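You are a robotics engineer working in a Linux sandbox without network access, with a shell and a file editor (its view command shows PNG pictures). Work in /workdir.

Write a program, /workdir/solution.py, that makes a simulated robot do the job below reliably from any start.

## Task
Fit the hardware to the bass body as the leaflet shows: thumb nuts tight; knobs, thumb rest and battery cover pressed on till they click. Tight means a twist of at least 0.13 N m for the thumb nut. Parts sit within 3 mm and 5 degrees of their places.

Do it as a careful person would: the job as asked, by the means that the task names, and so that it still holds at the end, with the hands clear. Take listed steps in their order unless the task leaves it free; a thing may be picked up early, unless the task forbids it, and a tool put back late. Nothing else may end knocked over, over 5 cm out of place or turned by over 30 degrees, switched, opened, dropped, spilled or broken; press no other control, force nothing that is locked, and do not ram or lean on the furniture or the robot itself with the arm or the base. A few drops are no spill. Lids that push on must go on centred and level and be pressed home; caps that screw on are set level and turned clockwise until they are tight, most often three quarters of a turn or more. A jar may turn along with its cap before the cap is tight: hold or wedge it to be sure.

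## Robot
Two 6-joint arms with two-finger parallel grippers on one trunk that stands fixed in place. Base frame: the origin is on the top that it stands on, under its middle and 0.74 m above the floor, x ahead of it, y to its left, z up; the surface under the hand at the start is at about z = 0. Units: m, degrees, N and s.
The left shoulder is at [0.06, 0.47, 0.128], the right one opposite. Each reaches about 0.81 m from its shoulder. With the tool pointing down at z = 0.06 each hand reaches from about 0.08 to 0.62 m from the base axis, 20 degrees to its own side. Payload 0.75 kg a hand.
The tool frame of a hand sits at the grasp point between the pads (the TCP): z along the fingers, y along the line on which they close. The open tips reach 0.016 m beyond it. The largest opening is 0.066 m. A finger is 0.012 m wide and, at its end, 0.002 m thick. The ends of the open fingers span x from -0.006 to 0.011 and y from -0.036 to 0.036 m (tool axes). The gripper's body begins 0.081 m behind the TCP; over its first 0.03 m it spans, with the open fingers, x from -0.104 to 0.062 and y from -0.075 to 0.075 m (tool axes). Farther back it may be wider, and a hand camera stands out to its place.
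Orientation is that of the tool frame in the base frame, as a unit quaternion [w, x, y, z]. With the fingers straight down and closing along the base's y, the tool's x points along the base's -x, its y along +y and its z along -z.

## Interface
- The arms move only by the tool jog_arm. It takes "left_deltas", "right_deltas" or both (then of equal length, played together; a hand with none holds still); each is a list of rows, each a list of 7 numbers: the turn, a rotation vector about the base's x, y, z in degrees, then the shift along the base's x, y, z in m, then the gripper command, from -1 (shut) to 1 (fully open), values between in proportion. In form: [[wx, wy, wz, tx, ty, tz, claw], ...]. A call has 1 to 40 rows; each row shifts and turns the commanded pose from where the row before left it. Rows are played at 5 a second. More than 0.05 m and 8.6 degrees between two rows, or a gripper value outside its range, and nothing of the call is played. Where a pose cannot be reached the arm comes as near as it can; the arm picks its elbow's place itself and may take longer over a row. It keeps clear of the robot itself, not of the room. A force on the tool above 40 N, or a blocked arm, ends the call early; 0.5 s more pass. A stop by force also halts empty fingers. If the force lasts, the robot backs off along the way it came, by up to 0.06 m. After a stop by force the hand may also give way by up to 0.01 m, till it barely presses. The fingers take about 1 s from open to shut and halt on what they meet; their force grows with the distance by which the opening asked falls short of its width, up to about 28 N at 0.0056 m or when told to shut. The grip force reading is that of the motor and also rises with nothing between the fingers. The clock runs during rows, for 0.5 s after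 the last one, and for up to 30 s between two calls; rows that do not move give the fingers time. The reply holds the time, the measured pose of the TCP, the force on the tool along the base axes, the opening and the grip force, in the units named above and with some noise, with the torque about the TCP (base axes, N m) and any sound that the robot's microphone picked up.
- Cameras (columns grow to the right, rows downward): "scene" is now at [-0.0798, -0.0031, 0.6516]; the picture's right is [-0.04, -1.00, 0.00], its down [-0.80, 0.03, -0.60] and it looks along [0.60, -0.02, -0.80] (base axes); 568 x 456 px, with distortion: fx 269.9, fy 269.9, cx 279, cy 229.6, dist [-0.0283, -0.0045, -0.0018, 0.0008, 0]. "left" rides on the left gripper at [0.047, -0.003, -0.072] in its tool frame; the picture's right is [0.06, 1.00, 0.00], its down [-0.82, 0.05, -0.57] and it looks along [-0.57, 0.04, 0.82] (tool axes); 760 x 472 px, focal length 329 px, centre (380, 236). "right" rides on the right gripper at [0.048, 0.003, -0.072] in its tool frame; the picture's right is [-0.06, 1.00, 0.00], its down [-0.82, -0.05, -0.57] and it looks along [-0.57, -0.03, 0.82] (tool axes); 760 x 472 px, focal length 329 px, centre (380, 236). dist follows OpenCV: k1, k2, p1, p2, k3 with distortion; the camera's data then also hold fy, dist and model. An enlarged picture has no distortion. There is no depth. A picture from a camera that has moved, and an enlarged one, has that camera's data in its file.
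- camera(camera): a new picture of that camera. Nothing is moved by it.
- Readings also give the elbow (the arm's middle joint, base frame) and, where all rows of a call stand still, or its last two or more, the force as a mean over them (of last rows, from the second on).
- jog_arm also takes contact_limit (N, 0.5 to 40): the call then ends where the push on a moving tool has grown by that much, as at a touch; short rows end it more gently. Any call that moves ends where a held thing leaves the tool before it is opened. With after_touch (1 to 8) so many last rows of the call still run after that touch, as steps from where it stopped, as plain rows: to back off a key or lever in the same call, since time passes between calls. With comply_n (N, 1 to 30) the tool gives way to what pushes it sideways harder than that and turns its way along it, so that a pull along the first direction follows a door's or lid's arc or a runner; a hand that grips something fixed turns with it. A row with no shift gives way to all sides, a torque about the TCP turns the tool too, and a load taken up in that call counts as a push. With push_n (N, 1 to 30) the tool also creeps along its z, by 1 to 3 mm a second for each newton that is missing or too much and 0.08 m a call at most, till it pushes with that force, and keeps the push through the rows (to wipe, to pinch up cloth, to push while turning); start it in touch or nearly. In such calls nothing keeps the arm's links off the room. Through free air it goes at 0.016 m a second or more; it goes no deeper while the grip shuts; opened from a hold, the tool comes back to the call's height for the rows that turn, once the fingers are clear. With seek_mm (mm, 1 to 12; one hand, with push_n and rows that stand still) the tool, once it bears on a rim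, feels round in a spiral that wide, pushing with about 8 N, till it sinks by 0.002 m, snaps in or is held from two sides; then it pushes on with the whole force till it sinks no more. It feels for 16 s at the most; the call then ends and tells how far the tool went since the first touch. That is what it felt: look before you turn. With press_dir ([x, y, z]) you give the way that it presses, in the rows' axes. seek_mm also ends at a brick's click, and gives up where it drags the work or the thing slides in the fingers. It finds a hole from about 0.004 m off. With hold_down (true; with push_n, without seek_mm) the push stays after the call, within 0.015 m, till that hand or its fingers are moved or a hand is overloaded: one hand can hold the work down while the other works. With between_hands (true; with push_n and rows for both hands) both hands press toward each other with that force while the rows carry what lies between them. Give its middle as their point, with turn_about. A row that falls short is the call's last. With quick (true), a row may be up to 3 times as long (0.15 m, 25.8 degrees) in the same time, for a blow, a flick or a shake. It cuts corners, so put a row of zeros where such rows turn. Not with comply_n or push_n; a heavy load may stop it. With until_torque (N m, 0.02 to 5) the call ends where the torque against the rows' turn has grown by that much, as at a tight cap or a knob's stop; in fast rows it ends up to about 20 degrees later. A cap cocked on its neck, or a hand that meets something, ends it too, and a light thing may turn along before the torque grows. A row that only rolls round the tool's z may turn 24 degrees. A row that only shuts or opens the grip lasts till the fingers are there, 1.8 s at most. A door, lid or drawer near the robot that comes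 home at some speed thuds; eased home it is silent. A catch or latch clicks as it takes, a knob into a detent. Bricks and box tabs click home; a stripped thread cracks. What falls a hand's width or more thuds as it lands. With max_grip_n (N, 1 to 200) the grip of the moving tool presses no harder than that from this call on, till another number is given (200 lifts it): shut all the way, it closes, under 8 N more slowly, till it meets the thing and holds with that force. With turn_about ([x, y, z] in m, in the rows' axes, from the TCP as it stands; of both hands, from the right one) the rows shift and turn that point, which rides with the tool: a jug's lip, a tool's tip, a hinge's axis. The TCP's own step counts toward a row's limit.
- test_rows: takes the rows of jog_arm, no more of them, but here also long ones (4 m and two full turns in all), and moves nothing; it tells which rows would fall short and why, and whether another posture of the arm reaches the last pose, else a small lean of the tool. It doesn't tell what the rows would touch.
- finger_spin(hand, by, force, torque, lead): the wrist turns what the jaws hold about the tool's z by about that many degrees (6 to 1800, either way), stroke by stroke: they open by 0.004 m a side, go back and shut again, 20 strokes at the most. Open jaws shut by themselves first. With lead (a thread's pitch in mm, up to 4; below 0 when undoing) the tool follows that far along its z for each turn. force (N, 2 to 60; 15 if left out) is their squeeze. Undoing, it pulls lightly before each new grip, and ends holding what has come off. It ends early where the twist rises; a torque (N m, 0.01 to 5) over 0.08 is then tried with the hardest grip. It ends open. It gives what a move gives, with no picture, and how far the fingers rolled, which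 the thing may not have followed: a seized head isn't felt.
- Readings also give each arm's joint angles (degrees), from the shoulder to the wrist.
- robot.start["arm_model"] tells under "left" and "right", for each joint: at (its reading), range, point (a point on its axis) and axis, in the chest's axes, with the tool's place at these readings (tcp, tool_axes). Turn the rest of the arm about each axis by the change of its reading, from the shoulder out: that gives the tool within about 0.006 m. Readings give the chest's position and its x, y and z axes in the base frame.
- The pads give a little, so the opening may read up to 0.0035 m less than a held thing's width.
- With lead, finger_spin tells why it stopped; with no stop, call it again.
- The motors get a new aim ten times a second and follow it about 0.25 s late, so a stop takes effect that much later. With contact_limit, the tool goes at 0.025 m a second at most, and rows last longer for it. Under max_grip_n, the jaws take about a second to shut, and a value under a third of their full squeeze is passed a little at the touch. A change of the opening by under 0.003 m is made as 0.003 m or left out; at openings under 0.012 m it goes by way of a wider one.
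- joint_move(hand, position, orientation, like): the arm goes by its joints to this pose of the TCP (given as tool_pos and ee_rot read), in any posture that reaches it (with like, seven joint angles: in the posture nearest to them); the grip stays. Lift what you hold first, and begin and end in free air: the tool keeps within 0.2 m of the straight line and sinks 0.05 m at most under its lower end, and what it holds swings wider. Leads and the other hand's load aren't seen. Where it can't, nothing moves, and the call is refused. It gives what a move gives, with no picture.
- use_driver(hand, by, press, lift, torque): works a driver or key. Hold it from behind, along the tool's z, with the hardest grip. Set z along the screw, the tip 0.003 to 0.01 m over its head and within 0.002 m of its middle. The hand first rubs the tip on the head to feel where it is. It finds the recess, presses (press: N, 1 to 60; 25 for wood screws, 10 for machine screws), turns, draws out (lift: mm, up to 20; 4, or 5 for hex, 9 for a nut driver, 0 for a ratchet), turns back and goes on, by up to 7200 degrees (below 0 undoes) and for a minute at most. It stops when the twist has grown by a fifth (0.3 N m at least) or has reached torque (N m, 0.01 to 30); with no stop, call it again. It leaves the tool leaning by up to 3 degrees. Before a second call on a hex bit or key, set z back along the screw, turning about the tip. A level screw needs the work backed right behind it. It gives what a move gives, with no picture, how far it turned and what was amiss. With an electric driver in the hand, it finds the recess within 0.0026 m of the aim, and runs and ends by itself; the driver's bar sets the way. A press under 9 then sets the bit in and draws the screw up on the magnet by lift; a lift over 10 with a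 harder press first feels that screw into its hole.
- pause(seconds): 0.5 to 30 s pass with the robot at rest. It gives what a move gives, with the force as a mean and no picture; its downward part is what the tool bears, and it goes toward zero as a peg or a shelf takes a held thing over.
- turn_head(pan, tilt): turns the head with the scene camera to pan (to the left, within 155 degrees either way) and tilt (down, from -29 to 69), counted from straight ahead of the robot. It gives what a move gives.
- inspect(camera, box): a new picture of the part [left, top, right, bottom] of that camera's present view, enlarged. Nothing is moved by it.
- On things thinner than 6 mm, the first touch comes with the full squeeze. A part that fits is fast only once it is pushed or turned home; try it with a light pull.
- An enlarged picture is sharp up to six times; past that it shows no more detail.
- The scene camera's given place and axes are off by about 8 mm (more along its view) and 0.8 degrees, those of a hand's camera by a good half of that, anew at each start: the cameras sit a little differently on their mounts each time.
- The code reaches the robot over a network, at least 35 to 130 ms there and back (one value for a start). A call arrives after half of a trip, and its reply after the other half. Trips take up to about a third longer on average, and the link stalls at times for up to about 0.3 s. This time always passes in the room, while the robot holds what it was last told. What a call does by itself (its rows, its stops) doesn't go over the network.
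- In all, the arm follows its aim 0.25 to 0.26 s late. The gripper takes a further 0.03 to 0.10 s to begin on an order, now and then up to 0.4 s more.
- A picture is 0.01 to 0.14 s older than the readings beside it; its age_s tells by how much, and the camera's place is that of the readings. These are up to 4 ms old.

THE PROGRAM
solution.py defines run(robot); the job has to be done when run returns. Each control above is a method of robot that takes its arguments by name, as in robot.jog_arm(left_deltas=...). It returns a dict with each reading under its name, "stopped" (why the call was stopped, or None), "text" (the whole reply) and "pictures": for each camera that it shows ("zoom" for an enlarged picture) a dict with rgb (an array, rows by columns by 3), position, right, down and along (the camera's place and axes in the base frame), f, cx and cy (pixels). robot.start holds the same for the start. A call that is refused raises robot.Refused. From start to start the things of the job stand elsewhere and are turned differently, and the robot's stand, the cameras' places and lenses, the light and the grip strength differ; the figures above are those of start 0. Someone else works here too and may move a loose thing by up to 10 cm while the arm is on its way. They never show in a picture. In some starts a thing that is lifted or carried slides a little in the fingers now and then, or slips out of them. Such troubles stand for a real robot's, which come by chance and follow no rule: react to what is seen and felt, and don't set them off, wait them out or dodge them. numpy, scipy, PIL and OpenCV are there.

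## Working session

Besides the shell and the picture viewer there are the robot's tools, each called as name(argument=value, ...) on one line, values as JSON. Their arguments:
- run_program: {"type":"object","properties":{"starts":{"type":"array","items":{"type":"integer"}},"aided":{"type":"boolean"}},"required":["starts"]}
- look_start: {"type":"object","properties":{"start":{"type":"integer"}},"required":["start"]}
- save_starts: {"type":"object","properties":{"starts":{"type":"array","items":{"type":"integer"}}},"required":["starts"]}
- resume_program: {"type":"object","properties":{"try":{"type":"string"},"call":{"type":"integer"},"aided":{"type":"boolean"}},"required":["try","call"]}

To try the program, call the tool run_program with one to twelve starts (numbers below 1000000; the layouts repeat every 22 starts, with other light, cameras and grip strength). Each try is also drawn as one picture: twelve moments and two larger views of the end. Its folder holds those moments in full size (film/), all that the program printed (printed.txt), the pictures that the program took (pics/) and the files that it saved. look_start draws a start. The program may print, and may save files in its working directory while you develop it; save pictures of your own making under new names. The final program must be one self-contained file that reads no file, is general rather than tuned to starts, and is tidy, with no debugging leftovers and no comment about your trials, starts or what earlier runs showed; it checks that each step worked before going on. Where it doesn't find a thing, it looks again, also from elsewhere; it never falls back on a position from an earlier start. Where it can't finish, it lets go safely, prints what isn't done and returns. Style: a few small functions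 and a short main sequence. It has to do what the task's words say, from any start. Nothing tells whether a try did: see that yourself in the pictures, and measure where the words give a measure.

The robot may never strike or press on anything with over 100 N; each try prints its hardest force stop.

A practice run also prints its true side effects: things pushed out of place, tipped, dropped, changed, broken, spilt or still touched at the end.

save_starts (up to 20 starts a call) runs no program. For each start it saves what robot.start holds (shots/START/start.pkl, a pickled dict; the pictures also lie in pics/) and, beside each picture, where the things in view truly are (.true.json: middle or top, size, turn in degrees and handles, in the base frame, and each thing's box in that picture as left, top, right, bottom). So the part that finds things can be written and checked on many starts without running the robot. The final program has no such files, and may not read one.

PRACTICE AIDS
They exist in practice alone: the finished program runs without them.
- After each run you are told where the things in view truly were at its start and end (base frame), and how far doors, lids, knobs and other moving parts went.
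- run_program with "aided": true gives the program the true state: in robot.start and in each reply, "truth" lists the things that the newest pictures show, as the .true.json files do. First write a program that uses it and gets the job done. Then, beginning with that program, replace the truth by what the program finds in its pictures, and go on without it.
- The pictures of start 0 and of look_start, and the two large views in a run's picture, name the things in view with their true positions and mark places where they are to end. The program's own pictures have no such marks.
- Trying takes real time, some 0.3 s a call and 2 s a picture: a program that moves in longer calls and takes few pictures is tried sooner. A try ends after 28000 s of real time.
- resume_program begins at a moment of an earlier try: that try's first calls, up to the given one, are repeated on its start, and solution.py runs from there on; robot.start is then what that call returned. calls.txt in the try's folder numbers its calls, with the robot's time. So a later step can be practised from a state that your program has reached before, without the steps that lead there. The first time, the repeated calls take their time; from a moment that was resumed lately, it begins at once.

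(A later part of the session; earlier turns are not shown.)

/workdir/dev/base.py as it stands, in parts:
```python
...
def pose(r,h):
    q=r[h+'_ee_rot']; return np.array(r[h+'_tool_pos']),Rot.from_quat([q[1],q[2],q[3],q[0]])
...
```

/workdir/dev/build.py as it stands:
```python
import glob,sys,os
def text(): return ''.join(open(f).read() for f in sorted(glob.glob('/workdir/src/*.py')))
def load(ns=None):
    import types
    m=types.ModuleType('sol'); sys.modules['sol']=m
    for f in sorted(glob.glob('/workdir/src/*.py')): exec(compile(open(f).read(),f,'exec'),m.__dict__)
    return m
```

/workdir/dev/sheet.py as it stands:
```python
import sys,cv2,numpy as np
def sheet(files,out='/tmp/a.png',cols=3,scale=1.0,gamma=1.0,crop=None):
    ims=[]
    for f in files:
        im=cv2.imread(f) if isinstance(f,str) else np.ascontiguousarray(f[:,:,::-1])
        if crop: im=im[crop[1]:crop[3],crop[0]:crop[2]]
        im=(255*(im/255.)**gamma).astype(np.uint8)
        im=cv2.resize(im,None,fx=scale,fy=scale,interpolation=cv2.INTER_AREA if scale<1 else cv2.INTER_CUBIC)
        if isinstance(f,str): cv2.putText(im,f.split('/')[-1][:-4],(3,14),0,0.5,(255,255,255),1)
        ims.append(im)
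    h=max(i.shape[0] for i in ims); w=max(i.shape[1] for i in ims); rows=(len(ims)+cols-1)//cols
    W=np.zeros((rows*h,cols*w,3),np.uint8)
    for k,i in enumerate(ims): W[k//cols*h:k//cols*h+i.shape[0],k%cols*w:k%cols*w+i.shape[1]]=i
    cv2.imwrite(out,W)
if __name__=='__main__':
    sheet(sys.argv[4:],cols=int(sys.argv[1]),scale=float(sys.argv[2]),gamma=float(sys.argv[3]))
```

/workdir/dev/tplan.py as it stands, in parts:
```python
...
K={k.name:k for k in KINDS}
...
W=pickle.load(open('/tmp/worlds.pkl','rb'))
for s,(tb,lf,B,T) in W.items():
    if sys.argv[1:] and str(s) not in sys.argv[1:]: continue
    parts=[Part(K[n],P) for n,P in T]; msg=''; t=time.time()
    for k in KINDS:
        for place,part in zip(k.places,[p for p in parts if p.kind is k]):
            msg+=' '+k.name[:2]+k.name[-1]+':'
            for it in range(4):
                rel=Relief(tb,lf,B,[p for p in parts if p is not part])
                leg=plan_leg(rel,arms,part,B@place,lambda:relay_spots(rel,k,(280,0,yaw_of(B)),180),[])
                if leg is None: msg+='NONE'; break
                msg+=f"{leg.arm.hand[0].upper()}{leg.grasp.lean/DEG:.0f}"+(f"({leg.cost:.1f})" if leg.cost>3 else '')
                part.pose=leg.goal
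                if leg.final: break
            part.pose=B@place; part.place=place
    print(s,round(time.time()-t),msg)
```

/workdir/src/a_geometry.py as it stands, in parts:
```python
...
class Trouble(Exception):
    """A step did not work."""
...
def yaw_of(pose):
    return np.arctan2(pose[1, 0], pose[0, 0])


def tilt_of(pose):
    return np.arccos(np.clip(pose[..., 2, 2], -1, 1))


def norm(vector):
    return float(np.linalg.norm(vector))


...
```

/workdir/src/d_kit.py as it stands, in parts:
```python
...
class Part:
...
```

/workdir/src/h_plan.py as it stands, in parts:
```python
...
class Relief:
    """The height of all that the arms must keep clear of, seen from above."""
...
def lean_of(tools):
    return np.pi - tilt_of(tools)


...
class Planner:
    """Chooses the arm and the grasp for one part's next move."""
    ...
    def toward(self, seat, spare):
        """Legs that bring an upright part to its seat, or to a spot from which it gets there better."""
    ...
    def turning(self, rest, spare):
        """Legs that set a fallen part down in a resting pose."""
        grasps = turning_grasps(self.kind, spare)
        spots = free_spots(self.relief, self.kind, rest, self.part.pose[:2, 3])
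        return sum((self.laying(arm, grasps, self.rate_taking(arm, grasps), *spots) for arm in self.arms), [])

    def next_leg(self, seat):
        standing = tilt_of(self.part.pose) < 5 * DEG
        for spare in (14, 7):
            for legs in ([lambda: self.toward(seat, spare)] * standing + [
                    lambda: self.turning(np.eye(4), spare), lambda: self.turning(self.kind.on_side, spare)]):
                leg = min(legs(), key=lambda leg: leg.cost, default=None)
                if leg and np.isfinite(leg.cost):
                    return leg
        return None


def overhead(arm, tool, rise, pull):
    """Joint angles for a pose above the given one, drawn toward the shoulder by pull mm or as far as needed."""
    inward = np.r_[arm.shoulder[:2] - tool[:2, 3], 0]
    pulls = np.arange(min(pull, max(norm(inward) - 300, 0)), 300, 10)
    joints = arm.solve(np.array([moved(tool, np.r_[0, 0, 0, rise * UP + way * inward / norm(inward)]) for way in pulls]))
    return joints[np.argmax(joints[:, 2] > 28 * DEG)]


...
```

View /workdir/start0/pics/000_scene.png

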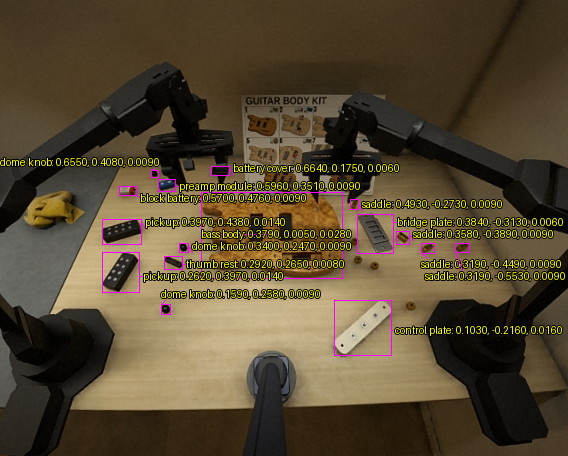

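```bash
cd /workdir; cat dev/dv.py; ls runs; tail -60 runs/019_start26/log.txt | cut -c1-260
```

```text
import sys; sys.path.insert(0,'/workdir/dev')
import build; S=build.load()
globals().update({k:v for k,v in S.__dict__.items() if not k.startswith('__')})
import pickle,glob,json,time,os
import data as D
from sheet import sheet
np.set_printoptions(precision=2,suppress=True,linewidth=160)
def mm(C): C=C.copy(); C[:3,3]*=1000; return C
def campose(p): return mm(D.cam_pose(p))
def toolpose(r,h): return mm(D.read_pose(r,h))
def sh(d): return f"{np.round(np.degrees(d[:3]),2)} {np.round(d[3:],2)}"
def overlay(view,items,size=300,gamma=0.6,half=None,centre=None,spacing=5):
    """crop around first item with outline dots"""
    shape,pose=items[0][:2]
    u=view.project(carry(pose,np.vstack(shape.solids+shape.marks)))
    u=np.clip(u,-10,np.array(view.rgb.shape[1::-1])+10)
    c=(u.max(0)+u.min(0))/2 if centre is None else centre; half=half or (u.max(0)-u.min(0)).max()*0.6+4; k=size/(2*half)
    M=np.array([[k,0,size/2-k*c[0]],[0,k,size/2-k*c[1]]])
    im=cv2.warpAffine(view.rgb,M,(size,size),flags=cv2.INTER_CUBIC); im=(255*(im/255.)**gamma).astype(np.uint8)
    for j,it in enumerate(items):
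        P,n=outline(view,it[0],it[1],max(spacing/k,1)); u=view.project(carry(it[1],P)); ok=view.shows(u)
        for p in (u@M[:,:2].T+M[:,2])[ok]:
            x,y=np.rint(p).astype(int)
            if 0<=x<size and 0<=y<size: im[y,x]=it[2] if len(it)>2 else (0,255,0)
    return im
def label(im,t): im=np.ascontiguousarray(im); cv2.putText(im,t,(2,12),0,0.42,(0,255,255),1); return im
def fit_params(make,theta,obs,doubt,rounds=4,reach=1.0,sig=None,verbose=True):
    """obs: list of [view,pose,extra]; make(theta dict, extra)->Shape; joint LS on params and poses"""
    names=list(theta); t=np.array([theta[k] for k in names],float); t0=t.copy(); sig=np.array([(sig or {}).get(k,3.0) for k in names])
    priors=[o[1].copy() for o in obs]
    for it in range(rounds):
        H=np.diag(1/sig**2); g=-(t-t0)/sig**2; sup=[]
        for o,pr in zip(obs,priors):
            view=o[0]; shp=make(dict(zip(names,t)),o[2]); F=refine(view,shp,pr,doubt,reach,start=o[1]); o[1]=F.pose; sup.append(F.support)
            sc=view.scale(o[1][:3,3]); P,n=outline(view,shp,o[1],3); Pw=carry(o[1],P); u=view.project(Pw); ok=view.shows(u); Pw,u,n=Pw[ok],u[ok],n[ok]
            w=max(2,reach*sc*(1-it/rounds)); pl,st=edge_peaks(view,u,n,int(1.5*w)+1); b=np.argmax(st*np.exp(-.5*(pl/w)**2),1); r=np.arange(len(u)); d=pl[r,b]; s=st[r,b]
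            wt=0.3*s*s/(s*s+.05**2)/(1+(d/w*1.5)**2)**2
            Jp=pixel_rates(view,Pw,n,o[1][:3,3])*doubt; Jt=[]
            from scipy.spatial import cKDTree
            for k in range(len(t)):
                t2=t.copy(); t2[k]+=0.05; P2,n2=outline(view,make(dict(zip(names,t2)),o[2]),o[1],0.7); u2=view.project(carry(o[1],P2))
                if k==0: P1,n1=outline(view,shp,o[1],0.7); u1=view.project(carry(o[1],P1)); j1=cKDTree(np.c_[u1,n1*3]).query(np.c_[u,n*3])[1]; base=((u1[j1]-u)*n1[j1]).sum(1)
                j=cKDTree(np.c_[u2,n2*3]).query(np.c_[u,n*3])[1]; Jt.append(np.clip((((u2[j]-u)*n2[j]).sum(1)-base)/0.05,-2.5*sc,2.5*sc))
            Jt=np.array(Jt).T; A=Jp.T*wt@Jp+np.eye(6); B=Jt.T*wt@Jp; kn=gap(o[1],pr)/doubt
            H+=Jt.T*wt@Jt-B@np.linalg.solve(A,B.T); g+=Jt.T@(wt*d)-B@np.linalg.solve(A,Jp.T@(wt*d)-kn)
        t=t+np.linalg.solve(H,g)
    sd=np.sqrt(np.diag(np.linalg.inv(H)))
    if verbose: print(' '.join(f'{k}={v:.2f}({s:.2f})' for k,v,s in zip(names,t,sd)),'| sup',np.round(sup,2))
    return dict(zip(names,t))
NAMES={'preamp module':'preamp','block battery':'battery','dome knob':'knob'}
def truths(tr): return [(NAMES.get(t['name'],t['name']),upright(t['centre'][0]*1000,t['centre'][1]*1000,t['foot_top_z'][0]*1000,t['yaw']*DEG)) for t in tr if t['name']!='bass body']
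def load_view(f):
    png,pic,pose,hid,extra=pickle.load(open(f,'rb')); v=View(dict(pic,rgb=cv2.imdecode(png,1)),pose); v.hidden=cv2.imdecode(hid,0); return v,extra
002_start0
003_start0
004_start0
004_start15
004_start4
004_start7
005_start0
006_start0
006_start22
007_start22
007_start23
007_start24
007_start25
007_start26
007_start27
007_start28
007_start29
007_start30
007_start31
007_start32
007_start33
008_start2
009_start26
009_start29
010_start26
011_start26
012_start26
013_start26
014_start26
015_start26
016_start26
017_start26
018_start26
019_start26
020_start26
021_start26
218 456s foot 0.60
219 460s      back q6 -158.35 stud in tool [ 0.84  0.18 23.49] axis [ 0.03 -0.26] aim-read [1.05 1.57] open 29.10 F [1.4, 0.0, 0.0] T [-0.14, 0.11, -0.03] g 0.00
220 462s      shut q6 -159.18 stud in tool [ 0.95  0.93 23.68] axis [-0.17 -0.04] aim-read [1.22 1.42] open 20.20 F [-5.4, -5.5, -0.3] T [0.14, -0.23, -0.01] g 11.90
221 465s    > jog_arm stopped in row 9 (right hand): the torque grew by the amount asked; the commanded pose is now the measured one {'stopped in row 9 (right hand)': 'the torque grew by the amount asked; the commanded pose is now the measured one'}
221 465s      turned q6 21.41 stud in tool [-2.37 -0.38 23.39] axis [-0.44 -0.37] aim-read [0. 0.] open 19.50 F [-5.5, -5.7, -0.5] T [0.11, -0.06, -0.1] g 15.60
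222 465s   body 123 [ 0.02  0.02 -0.15] [-0.88  1.08  1.4 ]
222 465s   TRUTH [0.439, -0.065, 0.053] -112.00 0 [0.045, 0.061]
222 465s foot 0.10
222 465s CK nut_tight
224 470s      shut q6 -61.08 stud in tool [-0.69 -0.66 29.11] axis [-2.11  0.29] aim-read [ 1.75 -0.69] open 19.50 F [-4.8, -6.8, -0.2] T [0.14, -0.1, -0.02] g 12.40
225 471s      wind q6 -56.55 stud in tool [-0.75 -0.56 28.99] axis [-2.07  0.31] aim-read [ 1.68 -0.65] open 19.50 F [1.9, 1.7, 6.7] T [-0.08, 0.14, 0.06] g 12.30
226 471s   TRUTH [0.439, -0.065, 0.053] -112.00 0 [0.045, 0.061]
227 472s      wind q6 -52.21 stud in tool [-0.84 -0.53 28.9 ] axis [-2.1   0.32] aim-read [ 1.79 -0.76] open 19.20 F [1.2, 0.8, 5.9] T [0.05, 0.05, 0.16] g 16.40
228 472s   TRUTH [0.439, -0.065, 0.053] -112.00 0 [0.045, 0.061]
229 474s      wind q6 -46.70 stud in tool [-1.54 -0.31 28.18] axis [-2.07  0.17] aim-read [ 1.73 -0.54] open 19.80 F [-3.3, -4.7, 1.8] T [0.07, -0.03, 0.1] g 17.90
230 474s   TRUTH [0.439, -0.065, 0.053] -112.00 0 [0.045, 0.061]
231 475s      wind q6 -41.89 stud in tool [-2.36 -0.25 27.59] axis [-2.07  0.12] aim-read [ 1.67 -0.47] open 19.80 F [4.0, 3.1, 8.3] T [-0.2, 0.14, 0.15] g 17.80
232 475s   TRUTH [0.439, -0.065, 0.053] -113.00 0 [0.045, 0.061]
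233 477s      wind q6 -36.40 stud in tool [-3.28 -0.32 26.53] axis [-2.    0.05] aim-read [ 1.63 -0.4 ] open 19.80 F [-1.6, -2.4, 3.6] T [-0.07, 0.02, 0.04] g 15.30
234 477s   TRUTH [0.439, -0.065, 0.053] -113.00 0 [0.045, 0.061]
235 478s      wind q6 -31.47 stud in tool [-4.15 -0.28 25.67] axis [-2.08 -0.15] aim-read [ 1.76 -0.17] open 19.50 F [-1.7, -2.3, 4.1] T [-0.11, 0.15, 0.07] g 13.90
236 478s   TRUTH [0.439, -0.065, 0.053] -113.00 0 [0.045, 0.061]
237 479s      wind q6 -26.68 stud in tool [-4.67 -0.08 25.13] axis [-2.09 -0.29] aim-read [ 1.72 -0.09] open 19.20 F [2.2, 0.3, 8.4] T [-0.25, 0.24, 0.12] g 14.00
238 479s   TRUTH [0.439, -0.064, 0.053] -113.00 0 [0.045, 0.061]
239 481s      wind q6 -21.72 stud in tool [-5.15  0.27 24.87] axis [-2.02 -0.39] aim-read [ 1.68 -0.  ] open 19.20 F [2.4, 0.3, 9.4] T [-0.25, 0.27, 0.16] g 13.20
240 481s   TRUTH [0.439, -0.064, 0.053] -113.00 0 [0.045, 0.061]
241 482s      wind q6 -16.26 stud in tool [-4.83  0.55 24.94] axis [-1.87 -0.49] aim-read [1.41 0.08] open 18.20 F [-3.5, -4.6, 3.0] T [-0.23, 0.16, 0.02] g 14.90
242 482s   TRUTH [0.44, -0.063, 0.053] -113.00 0 [0.045, 0.061]
243 484s      wind q6 -11.47 stud in tool [-4.64  0.17 24.7 ] axis [-1.85 -0.49] aim-read [1.44 0.09] open 17.90 F [-1.3, -2.0, 6.2] T [-0.16, 0.3, 0.12] g 13.40
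244 484s   TRUTH [0.44, -0.063, 0.053] -115.00 0 [0.045, 0.061]
245 486s      wind q6 -6.07 stud in tool [-4.24  0.08 24.39] axis [-1.5  -0.38] aim-read [ 1.17 -0.04] open 17.00 F [1.8, 2.1, 8.4] T [-0.2, 0.31, 0.08] g 15.00
246 486s   TRUTH [0.441, -0.062, 0.053] -115.00 0 [0.045, 0.061]
247 487s      wind q6 -1.18 stud in tool [-4.53  0.1  24.56] axis [-1.46 -0.4 ] aim-read [1.04 0.05] open 16.30 F [-0.9, -0.7, 7.0] T [-0.22, 0.3, 0.09] g 12.60
248 487s   TRUTH [0.441, -0.061, 0.053] -115.00 0 [0.045, 0.061]
250 492s    > jog_arm stopped in row 6 (right hand): the held thing left the tool; the commanded pose is now the measured one {'stopped in row 6 (right hand)': 'the held thing left the tool; the commanded pose is now the measured one'}
250 492s      shut q6 -60.19 stud in tool [-9.15  3.   30.12] axis [-1.86 -0.3 ] aim-read [0. 0.] open 0.00 F [-6.8, -7.4, -2.4] T [0.17, -0.13, 0.04] g 23.10
251 493s      wind q6 -55.69 stud in tool [-8.71  3.88 29.1 ] axis [-1.82 -0.23] aim-read [ 0.04 -0.03] open 0.00 F [5.1, 4.8, 1.5] T [-0.13, 0.14, 0.04] g 22.70
252 493s   TRUTH [0.441, -0.059, 0.053] -114.00 0 [0.045, 0.061]
253 494s      wind q6 -50.65 stud in tool [-8.96  4.79 29.15] axis [-1.75 -0.38] aim-read [-0.16  0.19] open 0.00 F [0.2, -1.3, 0.6] T [-0.05, 0.04, -0.02] g 23.80
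254 494s   TRUTH [0.441, -0.059, 0.053] -114.00 0 [0.045, 0.061]
255 496s      wind q6 -45.45 stud in tool [-8.33  5.65 29.19] axis [-1.62 -0.48] aim-read [-0.26  0.18] open 0.00 F [-1.6, -2.7, -0.5] T [-0.02, 0.05, 0.0] g 23.20
256 496s   TRUTH [0.441, -0.059, 0.053] -114.00 0 [0.045, 0.061]
257 497s      wind q6 -40.27 stud in tool [-7.82  6.97 29.69] axis [-1.39 -0.53] aim-read [-0.44  0.26] open 0.00 F [4.9, 5.1, 2.2] T [-0.16, 0.08, 0.03] g 23.40
258 497s   TRUTH [0.441, -0.059, 0.053] -114.00 0 [0.045, 0.061]
259 498s      wind q6 -35.06 stud in tool [-7.27  7.65 29.62] axis [-1.12 -0.85] aim-read [-0.77  0.55] open 0.00 F [-4.1, -4.0, -0.9] T [0.13, -0.08, 0.01] g 23.80
260 498s   TRUTH [0.441, -0.059, 0.053] -114.00 0 [0.045, 0.061]
261 499s      wind q6 -29.97 stud in tool [-6.84  7.28 30.67] axis [-1.37 -0.85] aim-read [-0.54  0.57] open 0.00 F [-6.1, -6.7, -1.6] T [0.13, -0.08, 0.02] g 23.10
262 499s   TRUTH [0.441, -0.059, 0.053] -114.00 0 [0.045, 0.061]
263 501s      wind q6 -25.18 stud in tool [-6.5   8.81 30.74] axis [-1.16 -1.03] aim-read [-0.72  0.7 ] open 0.00 F [-4.8, -4.8, -1.8] T [0.07, -0.01, 0.02] g 23.50
264 501s   TRUTH [0.441, -0.059, 0.053] -114.00 0 [0.045, 0.061]
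265 502s      wind q6 -20.19 stud in tool [-5.95  8.65 30.86] axis [-1.3  -1.06] aim-read [-0.65  0.74] open 0.00 F [-6.8, -6.5, -1.5] T [0.14, -0.09, 0.06] g 23.50
266 502s   TRUTH [0.441, -0.059, 0.053] -114.00 0 [0.045, 0.061]
267 503s      wind q6 -15.01 stud in tool [-4.98 10.42 32.52] axis [-0.97 -1.22] aim-read [-0.96  0.95] open 0.00 F [-7.0, -7.6, -1.9] T [0.17, -0.12, 0.03] g 23.20
268 503s   TRUTH [0.441, -0.059, 0.053] -114.00 0 [0.045, 0.061]
269 504s      wind q6 -10.06 stud in tool [-3.74 10.57 34.32] axis [-0.91 -1.18] aim-read [-0.93  0.86] open 0.00 F [-2.4, -2.8, 0.3] T [-0.04, 0.06, 0.03] g 23.40
270 504s   TRUTH [0.441, -0.059, 0.053] -114.00 0 [0.045, 0.061]
271 506s      wind q6 -5.30 stud in tool [-2.79 10.92 34.12] axis [-0.89 -1.19] aim-read [-0.98  0.86] open 0.00 F [-2.6, -3.9, -0.5] T [0.06, 0.01, 0.01] g 23.10
272 506s   TRUTH [0.441, -0.059, 0.053] -114.00 0 [0.045, 0.061]
273 507s      wind q6 -0.17 stud in tool [-1.68 11.58 34.05] axis [-0.8  -1.28] aim-read [-1.16  0.94] open 0.00 F [-4.4, -6.4, 0.0] T [0.09, -0.05, 0.03] g 23.30
274 507s   TRUTH [0.441, -0.059, 0.053] -114.00 0 [0.045, 0.061]
```

```bash
cd /workdir; sed -n '/^def exp/,$p' runs/021_start26/solution.py; cut -c1-230 runs/021_start26/log.txt | grep -v TRUTH | head -40; grep -h '   >' runs/01[1-8]_start26/log.txt | cut -c1-260 | sed 's/^[0-9]* [0-9]*s//' | sed 's/[0-9.]\+/N/g' | sort | uniq -c | sort -rn | head -30
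```

```text
def exp(rb):
    b=restore('/workdir/runs/015_start26/ck_thumb_nut.pkl')
    for a in b.arms: a.clicks=0; a.take_reading(a.reply); a.aimed=a.read_rotation; a.call('pause',seconds=0.5); a.claw=66; a.held=None
    b.working=b.arms[0]
    knob=[p for p in b.parts if p.kind.name=='knob'][0]; knob.pose=upright(305,-27.8,40)
    get=lambda n:[p for p in b.parts if p.kind.name==n][0]
    for arm,part,dist in ((b.arms[0],get('battery'),150),(b.arms[1],knob,150),(b.arms[1],get('control plate'),170)):
        bearing=np.arctan2(*(b.body[:2,3]-arm.shoulder[:2])[::-1])
        for roll,out in ((-120,0),(-60,15),(0,-10),(0,25),(60,15),(120,0)):
            tool=upright(yaw=bearing)@twist(np.r_[0,-out*DEG,0,0,0,0])@upright(yaw=roll*DEG)@FINGERS_DOWN
            tool[:3,3]=carry(part.pose,(0,0,10))-carry(tool@arm.eye,(0,-0.15*dist,dist))
            if arm.room_to_move(arm.solve(tool))<0.02: continue
            b.travel(arm,tool)
            try: B,v=b.sight_body(arm)
            except Trouble: continue
            rel=part.place if part.place is not None else inverse(B)@part.pose
            z=zoom_for(arm,part.kind,B@rel)
            if z>1: v=arm.look(carry(B@rel,(0,0,8)),z)
            v.pose=inverse(B)@v.pose; H.keep(part.kind.name.replace(' ','_'),v,rel)
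def run(robot): H.main(robot,exp)
201 567s   body 299 [-0.04  0.05 -0.22] [-0.49  0.04  0.06]
204 570s   body 312 [-0.11 -0.01  0.01] [-0.49  0.15 -0.01]
207 573s   body 204 [-0.02 -0.15 -0.  ] [-0.11 -0.33 -0.4 ]
210 576s   body 321 [ 0.   -0.05  0.06] [-0.42 -0.2  -0.7 ]
213 580s   body 367 [ 0.04 -0.01 -0.03] [ 0.1   0.08 -0.34]
216 583s   body 299 [ 0.02  0.11 -0.04] [ 0.51 -0.27 -0.06]
220 592s   body 258 [ 0.02 -0.18  0.03] [ 0.61 -0.35  0.17]
223 595s   body 259 [ 0.02 -0.03 -0.06] [-0.65 -0.06  0.33]
226 598s   body 362 [0.07 0.06 0.06] [-0.38  0.08  0.5 ]
229 602s   body 255 [-0.07 -0.01 -0.16] [ 0.31 -0.71  0.33]
232 605s   body 409 [-0.15  0.05  0.06] [-0.3  -0.31  0.21]
235 608s   body 261 [-0.16 -0.02  0.09] [0.92 0.16 0.49]
238 616s   body 199 [ 0.08 -0.21 -0.02] [-0.04  1.2   0.7 ]
240 619s   body 313 [ 0.   -0.07 -0.1 ] [-0.1  0.3  1.2]
242 622s   body 350 [0.01 0.   0.06] [-0.88 -0.76  1.1 ]
244 625s   body 196 [-0.13 -0.07 -0.1 ] [ 0.63 -0.74  0.56]
246 628s   body 375 [-0.13 -0.04  0.04] [-0.    0.23  0.88]
248 630s   body 266 [-0.18 -0.06  0.1 ] [ 0.16 -0.25  0.63]
      4     > finger_spin the grip shut on nothing {'fingers rolled': N, 'strokes': N}
      2     > jog_arm stopped in row N (right hand): the held thing left the tool; the commanded pose is now the measured one {'stopped in row N (right hand)': 'the held thing left the tool; the commanded pose is now the measured one'}
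      2     > jog_arm stopped in row N (left hand): the force on the tool changed by as much as was asked; the commanded pose now lies on the row's line, as far along as the tool got {'stopped in row N (left hand)': "the force on the tool changed by as much as
      1     > jog_arm stopped in row N (right hand): the torque grew by the amount asked; the commanded pose is now the measured one {'stopped in row N (right hand)': 'the torque grew by the amount asked; the commanded pose is now the measured one'}
      1     > jog_arm stopped in row N (right hand): the force on the tool changed by as much as was asked; the commanded pose now lies on the row's line, as far along as the tool got {'stopped in row N (right hand)': "the force on the tool changed by as much 
      1     > jog_arm stopped in row N (right hand): it sank and bears again, or is held from two sides; the commanded pose is now the measured one {'the right tool went since the first touch': [-N, -N, -N], 'stopped in row N (right hand)': 'it 
      1     > jog_arm None {'the left tool went since the first touch': [N, N, -N]}
      1     > jog_arm None {'heard': 'snap'}
      1     > finger_spin None {'fingers rolled': N, 'strokes': N}
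```

```bash
cd /workdir; sed -n '/^def exp/,$p' runs/014_start26/solution.py; cut -c1-200 runs/014_start26/log.txt | head -90
```

```text
def exp(rb):
    b=restore('/workdir/runs/011_start26/ck_control_plate.pkl')
    for p in b.parts:
        if p.kind.name=='control plate': p.place=p.place@upright(z=-2)
    for k in KINDS[4:]:
        for place in k.places[:1] if k.fixing=='screw' else k.places:
            part=[p for p in b.parts if p.kind is k and p.place is None][0]
            for it in range(3):
                rel=b.relief(part); leg=plan_leg(rel,b.arms,part,b.body@place,lambda:relay_spots(rel,k,(280,0,yaw_of(b.body)),180),[])
                note(k.name,leg.arm.hand,leg.grasp.width,leg.grasp.lean/DEG,leg.final,leg.goal)
                take(b,part,leg)
                leg.arm.glide(raised(leg.arm.tool,12),3)
                if leg.final: insert(b,part,leg); break
                set_down(b,part,leg)
        checkpoint(b,k.name.replace(' ','_'))
    b.park()
def run(robot): H.main(robot,exp)
152 0s bridge plate right 52.00 8.00 True (441.7 -5.0 40.0 176.8°)
154 317s   sight bridge plate 0.75 0.27 0.81 [-0.02 -1.01 -0.28] [ 0.86 -0.5   0.61]
156 323s   settle [-0.2  -0.11  0.12] [0.5  0.01 0.49]
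157 325s   down [0.18 0.03 0.01] [-0.86 -0.72 -1.09]
158 326s   down [ 0.07 -0.18 -0.03] [ 0.12 -0.07  0.17]
159 328s   grip 51.50 52.00 32.60 [ 0.04 -0.07  0.04] [0.   0.24 0.27]
162 336s   body 51 [-0.33 -0.2   0.32] [ 1.   -1.14  0.34]
162 336s   held 0.81 0.82 0.71 [-0.22 -0.62 -0.1 ] [ 0.18  0.64 -1.28] [-0.25 -0.6  -0.11] [ 0.19  0.64 -1.31]
162 336s    hover [-3.18  0.49  0.33] [-2.33 -2.37 25.24] open 51.50 F [-6.8, -8.1, -2.7]
162 336s   TRUTH [0.44, -0.009, 0.071] -3.00 3 [0.062, 0.081]
167 350s   settle [ 0.27 -0.18 -0.13] [0.22 0.93 3.13]
169 353s   body 51 [ 0.03 -0.11 -0.22] [0.02 0.33 0.99]
169 353s   held 0.81 0.83 0.71 [-0.15 -0.19  0.02] [-0.02  0.02 -0.02] [-0.18 -0.2   0.02] [-0.02  0.03 -0.01]
169 353s    in [-0.48 -0.38 -0.1 ] [ 0.7   0.48 -0.63] open 51.50 F [-3.3, -4.8, 2.8]
169 353s   TRUTH [0.442, -0.007, 0.046] -3.00 0 [0.04, 0.052]
172 357s   body 89 [-0.24 -0.19  0.07] [-0.11  0.03  0.28]
172 357s   Bk (442.7 -5.2 40.9 177.0°)
172 357s   TRUTH [0.442, -0.007, 0.046] -3.00 0 [0.04, 0.052]
172 357s CK bridge_plate
172 357s thumb nut right 20.70 0.00 True (311.5 -99.5 43.5 -3.0°)
174 365s   sight thumb nut 0.68 0.29 1.00 [-0.06  0.03  0.02] [ 1.68 -0.8   1.72]
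177 373s   settle [ 0.04 -0.07  0.12] [ 0.18 -0.59  0.72]
178 374s   down [ 0.13 -0.11  0.08] [ 0.49 -0.15  0.47]
179 376s   grip 19.80 20.70 32.80 [0.14 0.01 0.1 ] [ 0.31 -0.03  0.96]
182 383s   body 193 [ 0.06  0.01 -0.16] [-1.11  0.83  0.86]
183 383s   held 0.83 0.84 0.77 [ 0.44  0.49 -0.03] [-0.23  0.42  0.86] [ 0.5   0.42 -0.07] [-0.28  0.4   0.93]
183 383s    hover [-2.1   0.93  0.12] [ 2.62 -0.55 24.57] open 19.80 F [-4.4, -6.7, -1.9]
183 383s   TRUTH [0.311, -0.101, 0.08] -94.00 2 [0.071, 0.088]
188 397s   settle [-0.02  0.17 -0.11] [ 0.55  0.86 -0.59]
190 400s   body 189 [ 0.08 -0.09 -0.01] [0.25 0.02 0.58]
191 400s   held 0.81 0.82 0.76 [-0.14 -1.57 -0.02] [-0.08  0.05 -0.66] [-0.16 -1.75 -0.15] [-0.15  0.05 -0.62]
191 400s    in [ 0.18 -1.77  0.03] [-0.69  0.03  9.23] open 19.80 F [-0.1, -0.3, 9.7]
191 400s   TRUTH [0.308, -0.101, 0.064] -95.00 3 [0.055, 0.072]
192 421s    > finger_spin the grip shut on nothing {'fingers rolled': 90.0, 'strokes': 2}
192 421s   spun [   0.19   -0.01 -113.12] [-3.07  3.8  19.2 ] 0.00 19.18 [58.3, 21.1, 0.0, 89.1, -4.7, 68.1, 174.2]
196 424s   body 233 [-0.16 -0.15 -0.03] [ 0.56 -0.62  0.19]
196 424s   Bk (310.9 -99.4 44.1 -3.2°)
196 424s CK thumb_nut
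196 424s saddle right 30.00 4.00 True (440.7 -34.1 45.0 -3.2°)
198 433s   sight saddle 0.93 0.44 1.00 [0.09 0.15 0.51] [-0.7  -1.29 -0.08]
200 439s   settle [ 0.12 -0.05  0.11] [ 0.45  0.57 -0.6 ]
201 441s   down [ 0.32  0.08 -0.02] [ 0.92 -0.81  1.29]
202 442s   grip 28.80 30.00 32.90 [ 0.37 -0.03 -0.04] [ 1.3  -0.23  1.97]
205 449s   body 157 [ 0.05 -0.02  0.1 ] [-0.89  0.    0.97]
206 449s   held 0.51 0.97 0.81 [-0.15  4.75  0.2 ] [ 1.39  0.44 -0.8 ] [ 0.16 -1.99  0.27] [0.29 0.49 1.51]
206 449s    hover [ 1.3  -0.11 -1.19] [-0.15 -3.51  7.14] open 28.80 F [-9.7, -10.7, -2.4]
206 449s   TRUTH [0.44, -0.039, 0.06] 176.00 1 [0.052, 0.069]
211 463s   settle [ 0.27 -0.12 -0.29] [0.8  0.18 2.12]
213 466s   body 171 [-0.03  0.07  0.16] [-0.04 -0.96  1.42]
214 466s   held 0.83 0.84 0.84 [ 0.11 -4.29  0.11] [-3.21 -0.17  3.89] [ 0.79 -4.29  0.39] [-3.27 -0.07  4.01]
214 466s    in [ 4.47 -0.72 -0.27] [ 0.26  4.09 -3.39] open 28.80 F [6.2, 7.0, 13.5]
214 466s   TRUTH [0.44, -0.035, 0.054] 177.00 1 [0.045, 0.062]
217 470s   body 230 [-0.02  0.05 -0.09] [-0.27  0.5   1.2 ]
217 470s   Bk (439.7 -34.0 46.0 -3.0°)
217 470s   TRUTH [0.44, -0.035, 0.054] 177.00 0 [0.045, 0.062]
217 470s saddle right 30.00 8.00 True (440.7 -15.0 45.0 -3.0°)
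219 474s   sight saddle 0.95 0.44 1.00 [ 0.04 -0.17  1.37] [ 0.   -0.25 -0.35]
224 487s   settle [-0.01  0.18  0.08] [1.48 0.46 0.12]
225 489s   down [ 0.27  0.08 -0.  ] [-0.98  1.11  0.81]
226 490s   grip 28.80 30.00 32.60 [ 0.44 -0.08 -0.1 ] [-1.05  1.57  1.87]
229 497s   body 178 [-0.03 -0.08 -0.07] [0.22 0.08 0.92]
230 497s   held 0.88 0.89 0.80 [-0.27 -1.59 -0.19] [-0.99  0.76 -0.46] [-0.22 -2.07 -0.13] [-1.22  0.75 -0.24]
230 497s    hover [1.06 1.05 0.2 ] [-3.4  -3.01  9.55] open 28.80 F [-9.3, -10.2, -3.0]
230 497s   TRUTH [0.438, -0.021, 0.063] -3.00 1 [0.055, 0.072]
232 504s   settle [-0.06  0.08 -0.01] [-0.23 -0.28 -2.05]
234 507s   body 127 [-0.07 -0.03  0.06] [-0.25 -0.2   1.04]
235 507s   held 0.86 0.85 0.81 [ 0.38 -2.91  0.39] [-2.48 -0.26  3.11] [ 0.89 -3.03  0.64] [-2.52 -0.09  3.17]
235 507s    in [ 3.08 -0.77 -0.6 ] [ 0.98  3.77 -2.2 ] open 28.80 F [6.1, 5.8, 12.2]
235 507s   TRUTH [0.442, -0.016, 0.054] -3.00 1 [0.046, 0.063]
238 511s   body 174 [-0.08 -0.07  0.02] [0.17 0.22 0.83]
238 511s   Bk (440.8 -14.9 46.1 -3.0°)
238 511s   TRUTH [0.441, -0.016, 0.054] -4.00 0 [0.045, 0.062]
238 511s saddle right 30.00 16.00 True (441.8 4.1 45.0 -3.0°)
240 516s   sight saddle 0.92 0.43 1.00 [-0.11 -0.36 -3.12] [ 0.87 -0.13  1.99]
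241 519s   settle [-0.07  0.15 -0.24] [-0.17 -0.62  0.95]
242 521s   down [ 0.11 -0.4   0.23] [1.5  0.41 1.31]
243 522s   grip 28.80 30.00 33.20 [ 0.21 -0.35  0.17] [1.4  0.73 1.35]
245 527s    > jog_arm stopped in row 6 (right hand): the held thing left the tool; the commanded pose is now the measured one {'stopped in row 6 (right hand)': 'the held thing left the tool; the comma
245 527s Traceback (most recent call last):
  File "/workdir/dev/harness.py", line 44, in main
    try: fn(RB)
         ~~^^^^
  File "solution.py", line 46, in exp
    if leg.final: insert(b,part,leg); break
                  ~~~~~~^^^^^^^^^^^^
  File "solution.py", line 15, in insert
    if it==0: b.travel(arm,within_reach(arm,raised(leg.goal,k.travel+12)@inverse(arm.grip)))
              ~~~~~~~~^^^^^^^^^^^^^^^^^^^^^^^^^^^^^^^^^^^^^^^^^^^^^^^^^^^^^^^^^^^^^^^^^^^^^^
  File "/workdir/src/i_bench.py", line 44, in travel
    raise Trouble(f"the arm was stopped on its way: {stopped}")
```

```bash
cd /workdir; python3 - <<'E'
s=open('dev/tplan.py').read()
a=s.index("for s,(tb,lf,B,T) in W.items():")
s=s[:a]+'''for s,(tb,lf,B,T) in W.items():
    if sys.argv[1:] and str(s) not in sys.argv[1:]: continue
    parts=[Part(K[n],P) for n,P in T]; msg=''; t=time.time()
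    for k in KINDS:
        msg+=' '+k.name[:2]+k.name[-1]+':'
        for place in k.places:
            loose=[p for p in parts if p.kind is k and p.place is None]
            if not loose: msg+='MISSING'; continue
            part=min(loose,key=lambda p:norm(p.pose[:2,3]-(B@place)[:2,3]))
            for it in range(4):
                rel=Relief(tb,lf,B,[p for p in parts if p is not part])
                leg=Planner(rel,arms,part,[]).next_leg(B@place)
                if leg is None: msg+='NONE'; break
                msg+=f"{leg.arm.hand[0].upper()}{lean_of(leg.goal@leg.grasp.tool)/DEG:.0f}"+(f"({leg.cost:.1f})" if leg.cost>4.5 and leg.final else '')
                part.pose=leg.goal
                if leg.final: break
            part.pose=B@place; part.place=place; msg+=','
    print(s,round(time.time()-t),np.round(B[:2,3]),round(yaw_of(B)/DEG),msg,flush=True)
'''
open('dev/tplan.py','w').write(s)
E
cd dev; ls /tmp/worlds.pkl; (python3 tplan.py 22 23 24 25 26 27 > /tmp/p1.txt 2>&1 &  python3 tplan.py 28 29 30 31 32 33 > /tmp/p2.txt 2>&1; wait); cat /tmp/p1.txt /tmp/p2.txt
```

```text
/tmp/worlds.pkl
Traceback (most recent call last):
  File "/workdir/dev/tplan.py", line 26, in <module>
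    leg=Planner(rel,arms,part,[]).next_leg(B@place)
  File "/workdir/src/h_plan.py", line 231, in next_leg
    for legs in ([lambda: self.toward(seat, spare)] * standing + [
                 ~~~~~~~~~~~~~~~~~~~~~~~~~~~~~~~~~~~^~~~~~~~~~
TypeError: can't multiply sequence by non-int of type 'numpy.bool'
Traceback (most recent call last):
  File "/workdir/dev/tplan.py", line 26, in <module>
    leg=Planner(rel,arms,part,[]).next_leg(B@place)
  File "/workdir/src/h_plan.py", line 231, in next_leg
    for legs in ([lambda: self.toward(seat, spare)] * standing + [
                 ~~~~~~~~~~~~~~~~~~~~~~~~~~~~~~~~~~~^~~~~~~~~~
TypeError: can't multiply sequence by non-int of type 'numpy.bool'
```

```bash
cd /workdir; python3 - <<'E'
s=open('src/h_plan.py').read()
a=s.index("    def next_leg(self, seat):"); b=s.index("def overhead")
s=s[:a]+'''    def choices(self, seat):
        if tilt_of(self.part.pose) < 5 * DEG:
            yield from (self.toward(seat, spare) for spare in (14, 7))
        yield from (self.turning(rest, spare) for rest in (np.eye(4), self.kind.on_side) for spare in (14, 7))

    def next_leg(self, seat):
        for legs in self.choices(seat):
            leg = min(legs, key=lambda leg: leg.cost, default=None)
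            if leg and np.isfinite(leg.cost):
                return leg
        raise Trouble(f"no hand can take the {self.kind.name}")


'''+s[b:]
open('src/h_plan.py','w').write(s)
s=open('dev/tplan.py').read()
s=s.replace("""                leg=Planner(rel,arms,part,[]).next_leg(B@place)
                if leg is None: msg+='NONE'; break
""","""                try: leg=Planner(rel,arms,part,[]).next_leg(B@place)
                except Trouble: msg+='NONE'; break
""")
open('dev/tplan.py','w').write(s)
E
cd dev; (python3 tplan.py 22 23 24 25 26 27 > /tmp/p1.txt 2>&1 &  python3 tplan.py 28 29 30 31 32 33 > /tmp/p2.txt 2>&1; wait); cat /tmp/p1.txt /tmp/p2.txt
```

```text
22 5 [385.  39.] -90  bay:L0R4, prp:L0R0, pip:L0,L0R0, coe:R0, bre:R0, tht:R0,R0,R0,R0, sae:R0,R0,R0,R0, knb:L0,L0R0,L8R0, tht:L8, bar:L32R4,
23 5 [371.  36.] -89  bay:L0R0, prp:L8R0, pip:L0,L0R0, coe:R0, bre:R0, tht:R0,R0,R0,R0, sae:R0,R0,R0,R0, knb:L0,L0R0,L0R0, tht:L4, bar:L0R0,
24 4 [382.  63.] -90  bay:L0R8, prp:L0, pip:L0,L0R0, coe:R0, bre:R0, tht:R0,R0,R0,R0, sae:R0,R0,R0,R0, knb:L0,L0,L0R0, tht:L0, bar:L0R8,
25 4 [363.  38.] -89  bay:L0R0, prp:L0R0, pip:L0,L0R0, coe:R0, bre:R0, tht:R0,R0,R0,R8R0, sae:R0,R0,R0,R0, knb:L0,L0R0,L16R0, tht:L4, bar:L0R0,
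26 3 [264.   3.] -3  bay:L0, prp:L0R0, pip:L0,L0, coe:R0, bre:R8, tht:R0,R0,R0,R0L0, sae:R0,R8,R8,R0L4, knb:L0R0,L0R0,L0R0, tht:L0, bar:L16,
27 5 [371.  16.] -87  bay:L0R0, prp:L0R0, pip:L0,L0R0, coe:R0, bre:R0, tht:R0,R0,R0,R0, sae:R0,R0,R24R0,R0, knb:L4,L0R0,L0R0, tht:L8, bar:L0R0,
28 4 [282.  35.] -88  bay:L0R0, prp:L0R0, pip:L0,L0, coe:R0, bre:R0, tht:R0,R0,R0,R8R0, sae:R0,R24R0,R0,R0, knb:L0,L0,L8R0, tht:L0, bar:L0R0,
29 3 [341.  50.] -176  bay:L0, prp:L0, pip:L0,L0, coe:R0L0, bre:R0, tht:R0L0,R0L0,R0,R0, sae:R0,R0,R0,R24R0, knb:L0,L8,L0, tht:L0, bar:L0,
30 3 [243. -17.] -3  bay:L0, prp:L8R0, pip:L0,L0, coe:R0, bre:R0, tht:R0,R0,R0,R0L0, sae:R0,R0,R4,R8, knb:L0R0,L0R0,L8R0, tht:L0, bar:L0,
31 3 [330.  81.] -89  bay:L16, prp:L24L0, pip:L0,L0, coe:R16L0, bre:R0, tht:R0,R0,R0,R0, sae:R0,R0,R0,R0, knb:L0,L0,L4, tht:L0, bar:L8,
32 2 [361.  66.] -88  bay:L0R8, prp:L0, pip:L0,L0, coe:R0, bre:R0, tht:R0,R0,R0,R0, sae:R0,R0,R0,R0, knb:L0,L0,L0R0, tht:L0, bar:L24(4.6),
33 5 [253.  29.] 0  bay:L8, prp:L0R0, pip:L0,L0, coe:R0, bre:R16, tht:R0,R0,R24R0,R0L0, sae:R8,R0L4,R0L0,R0L0, knb:L0R0,L32R0,L0R0, tht:L0, bar:L0,
```

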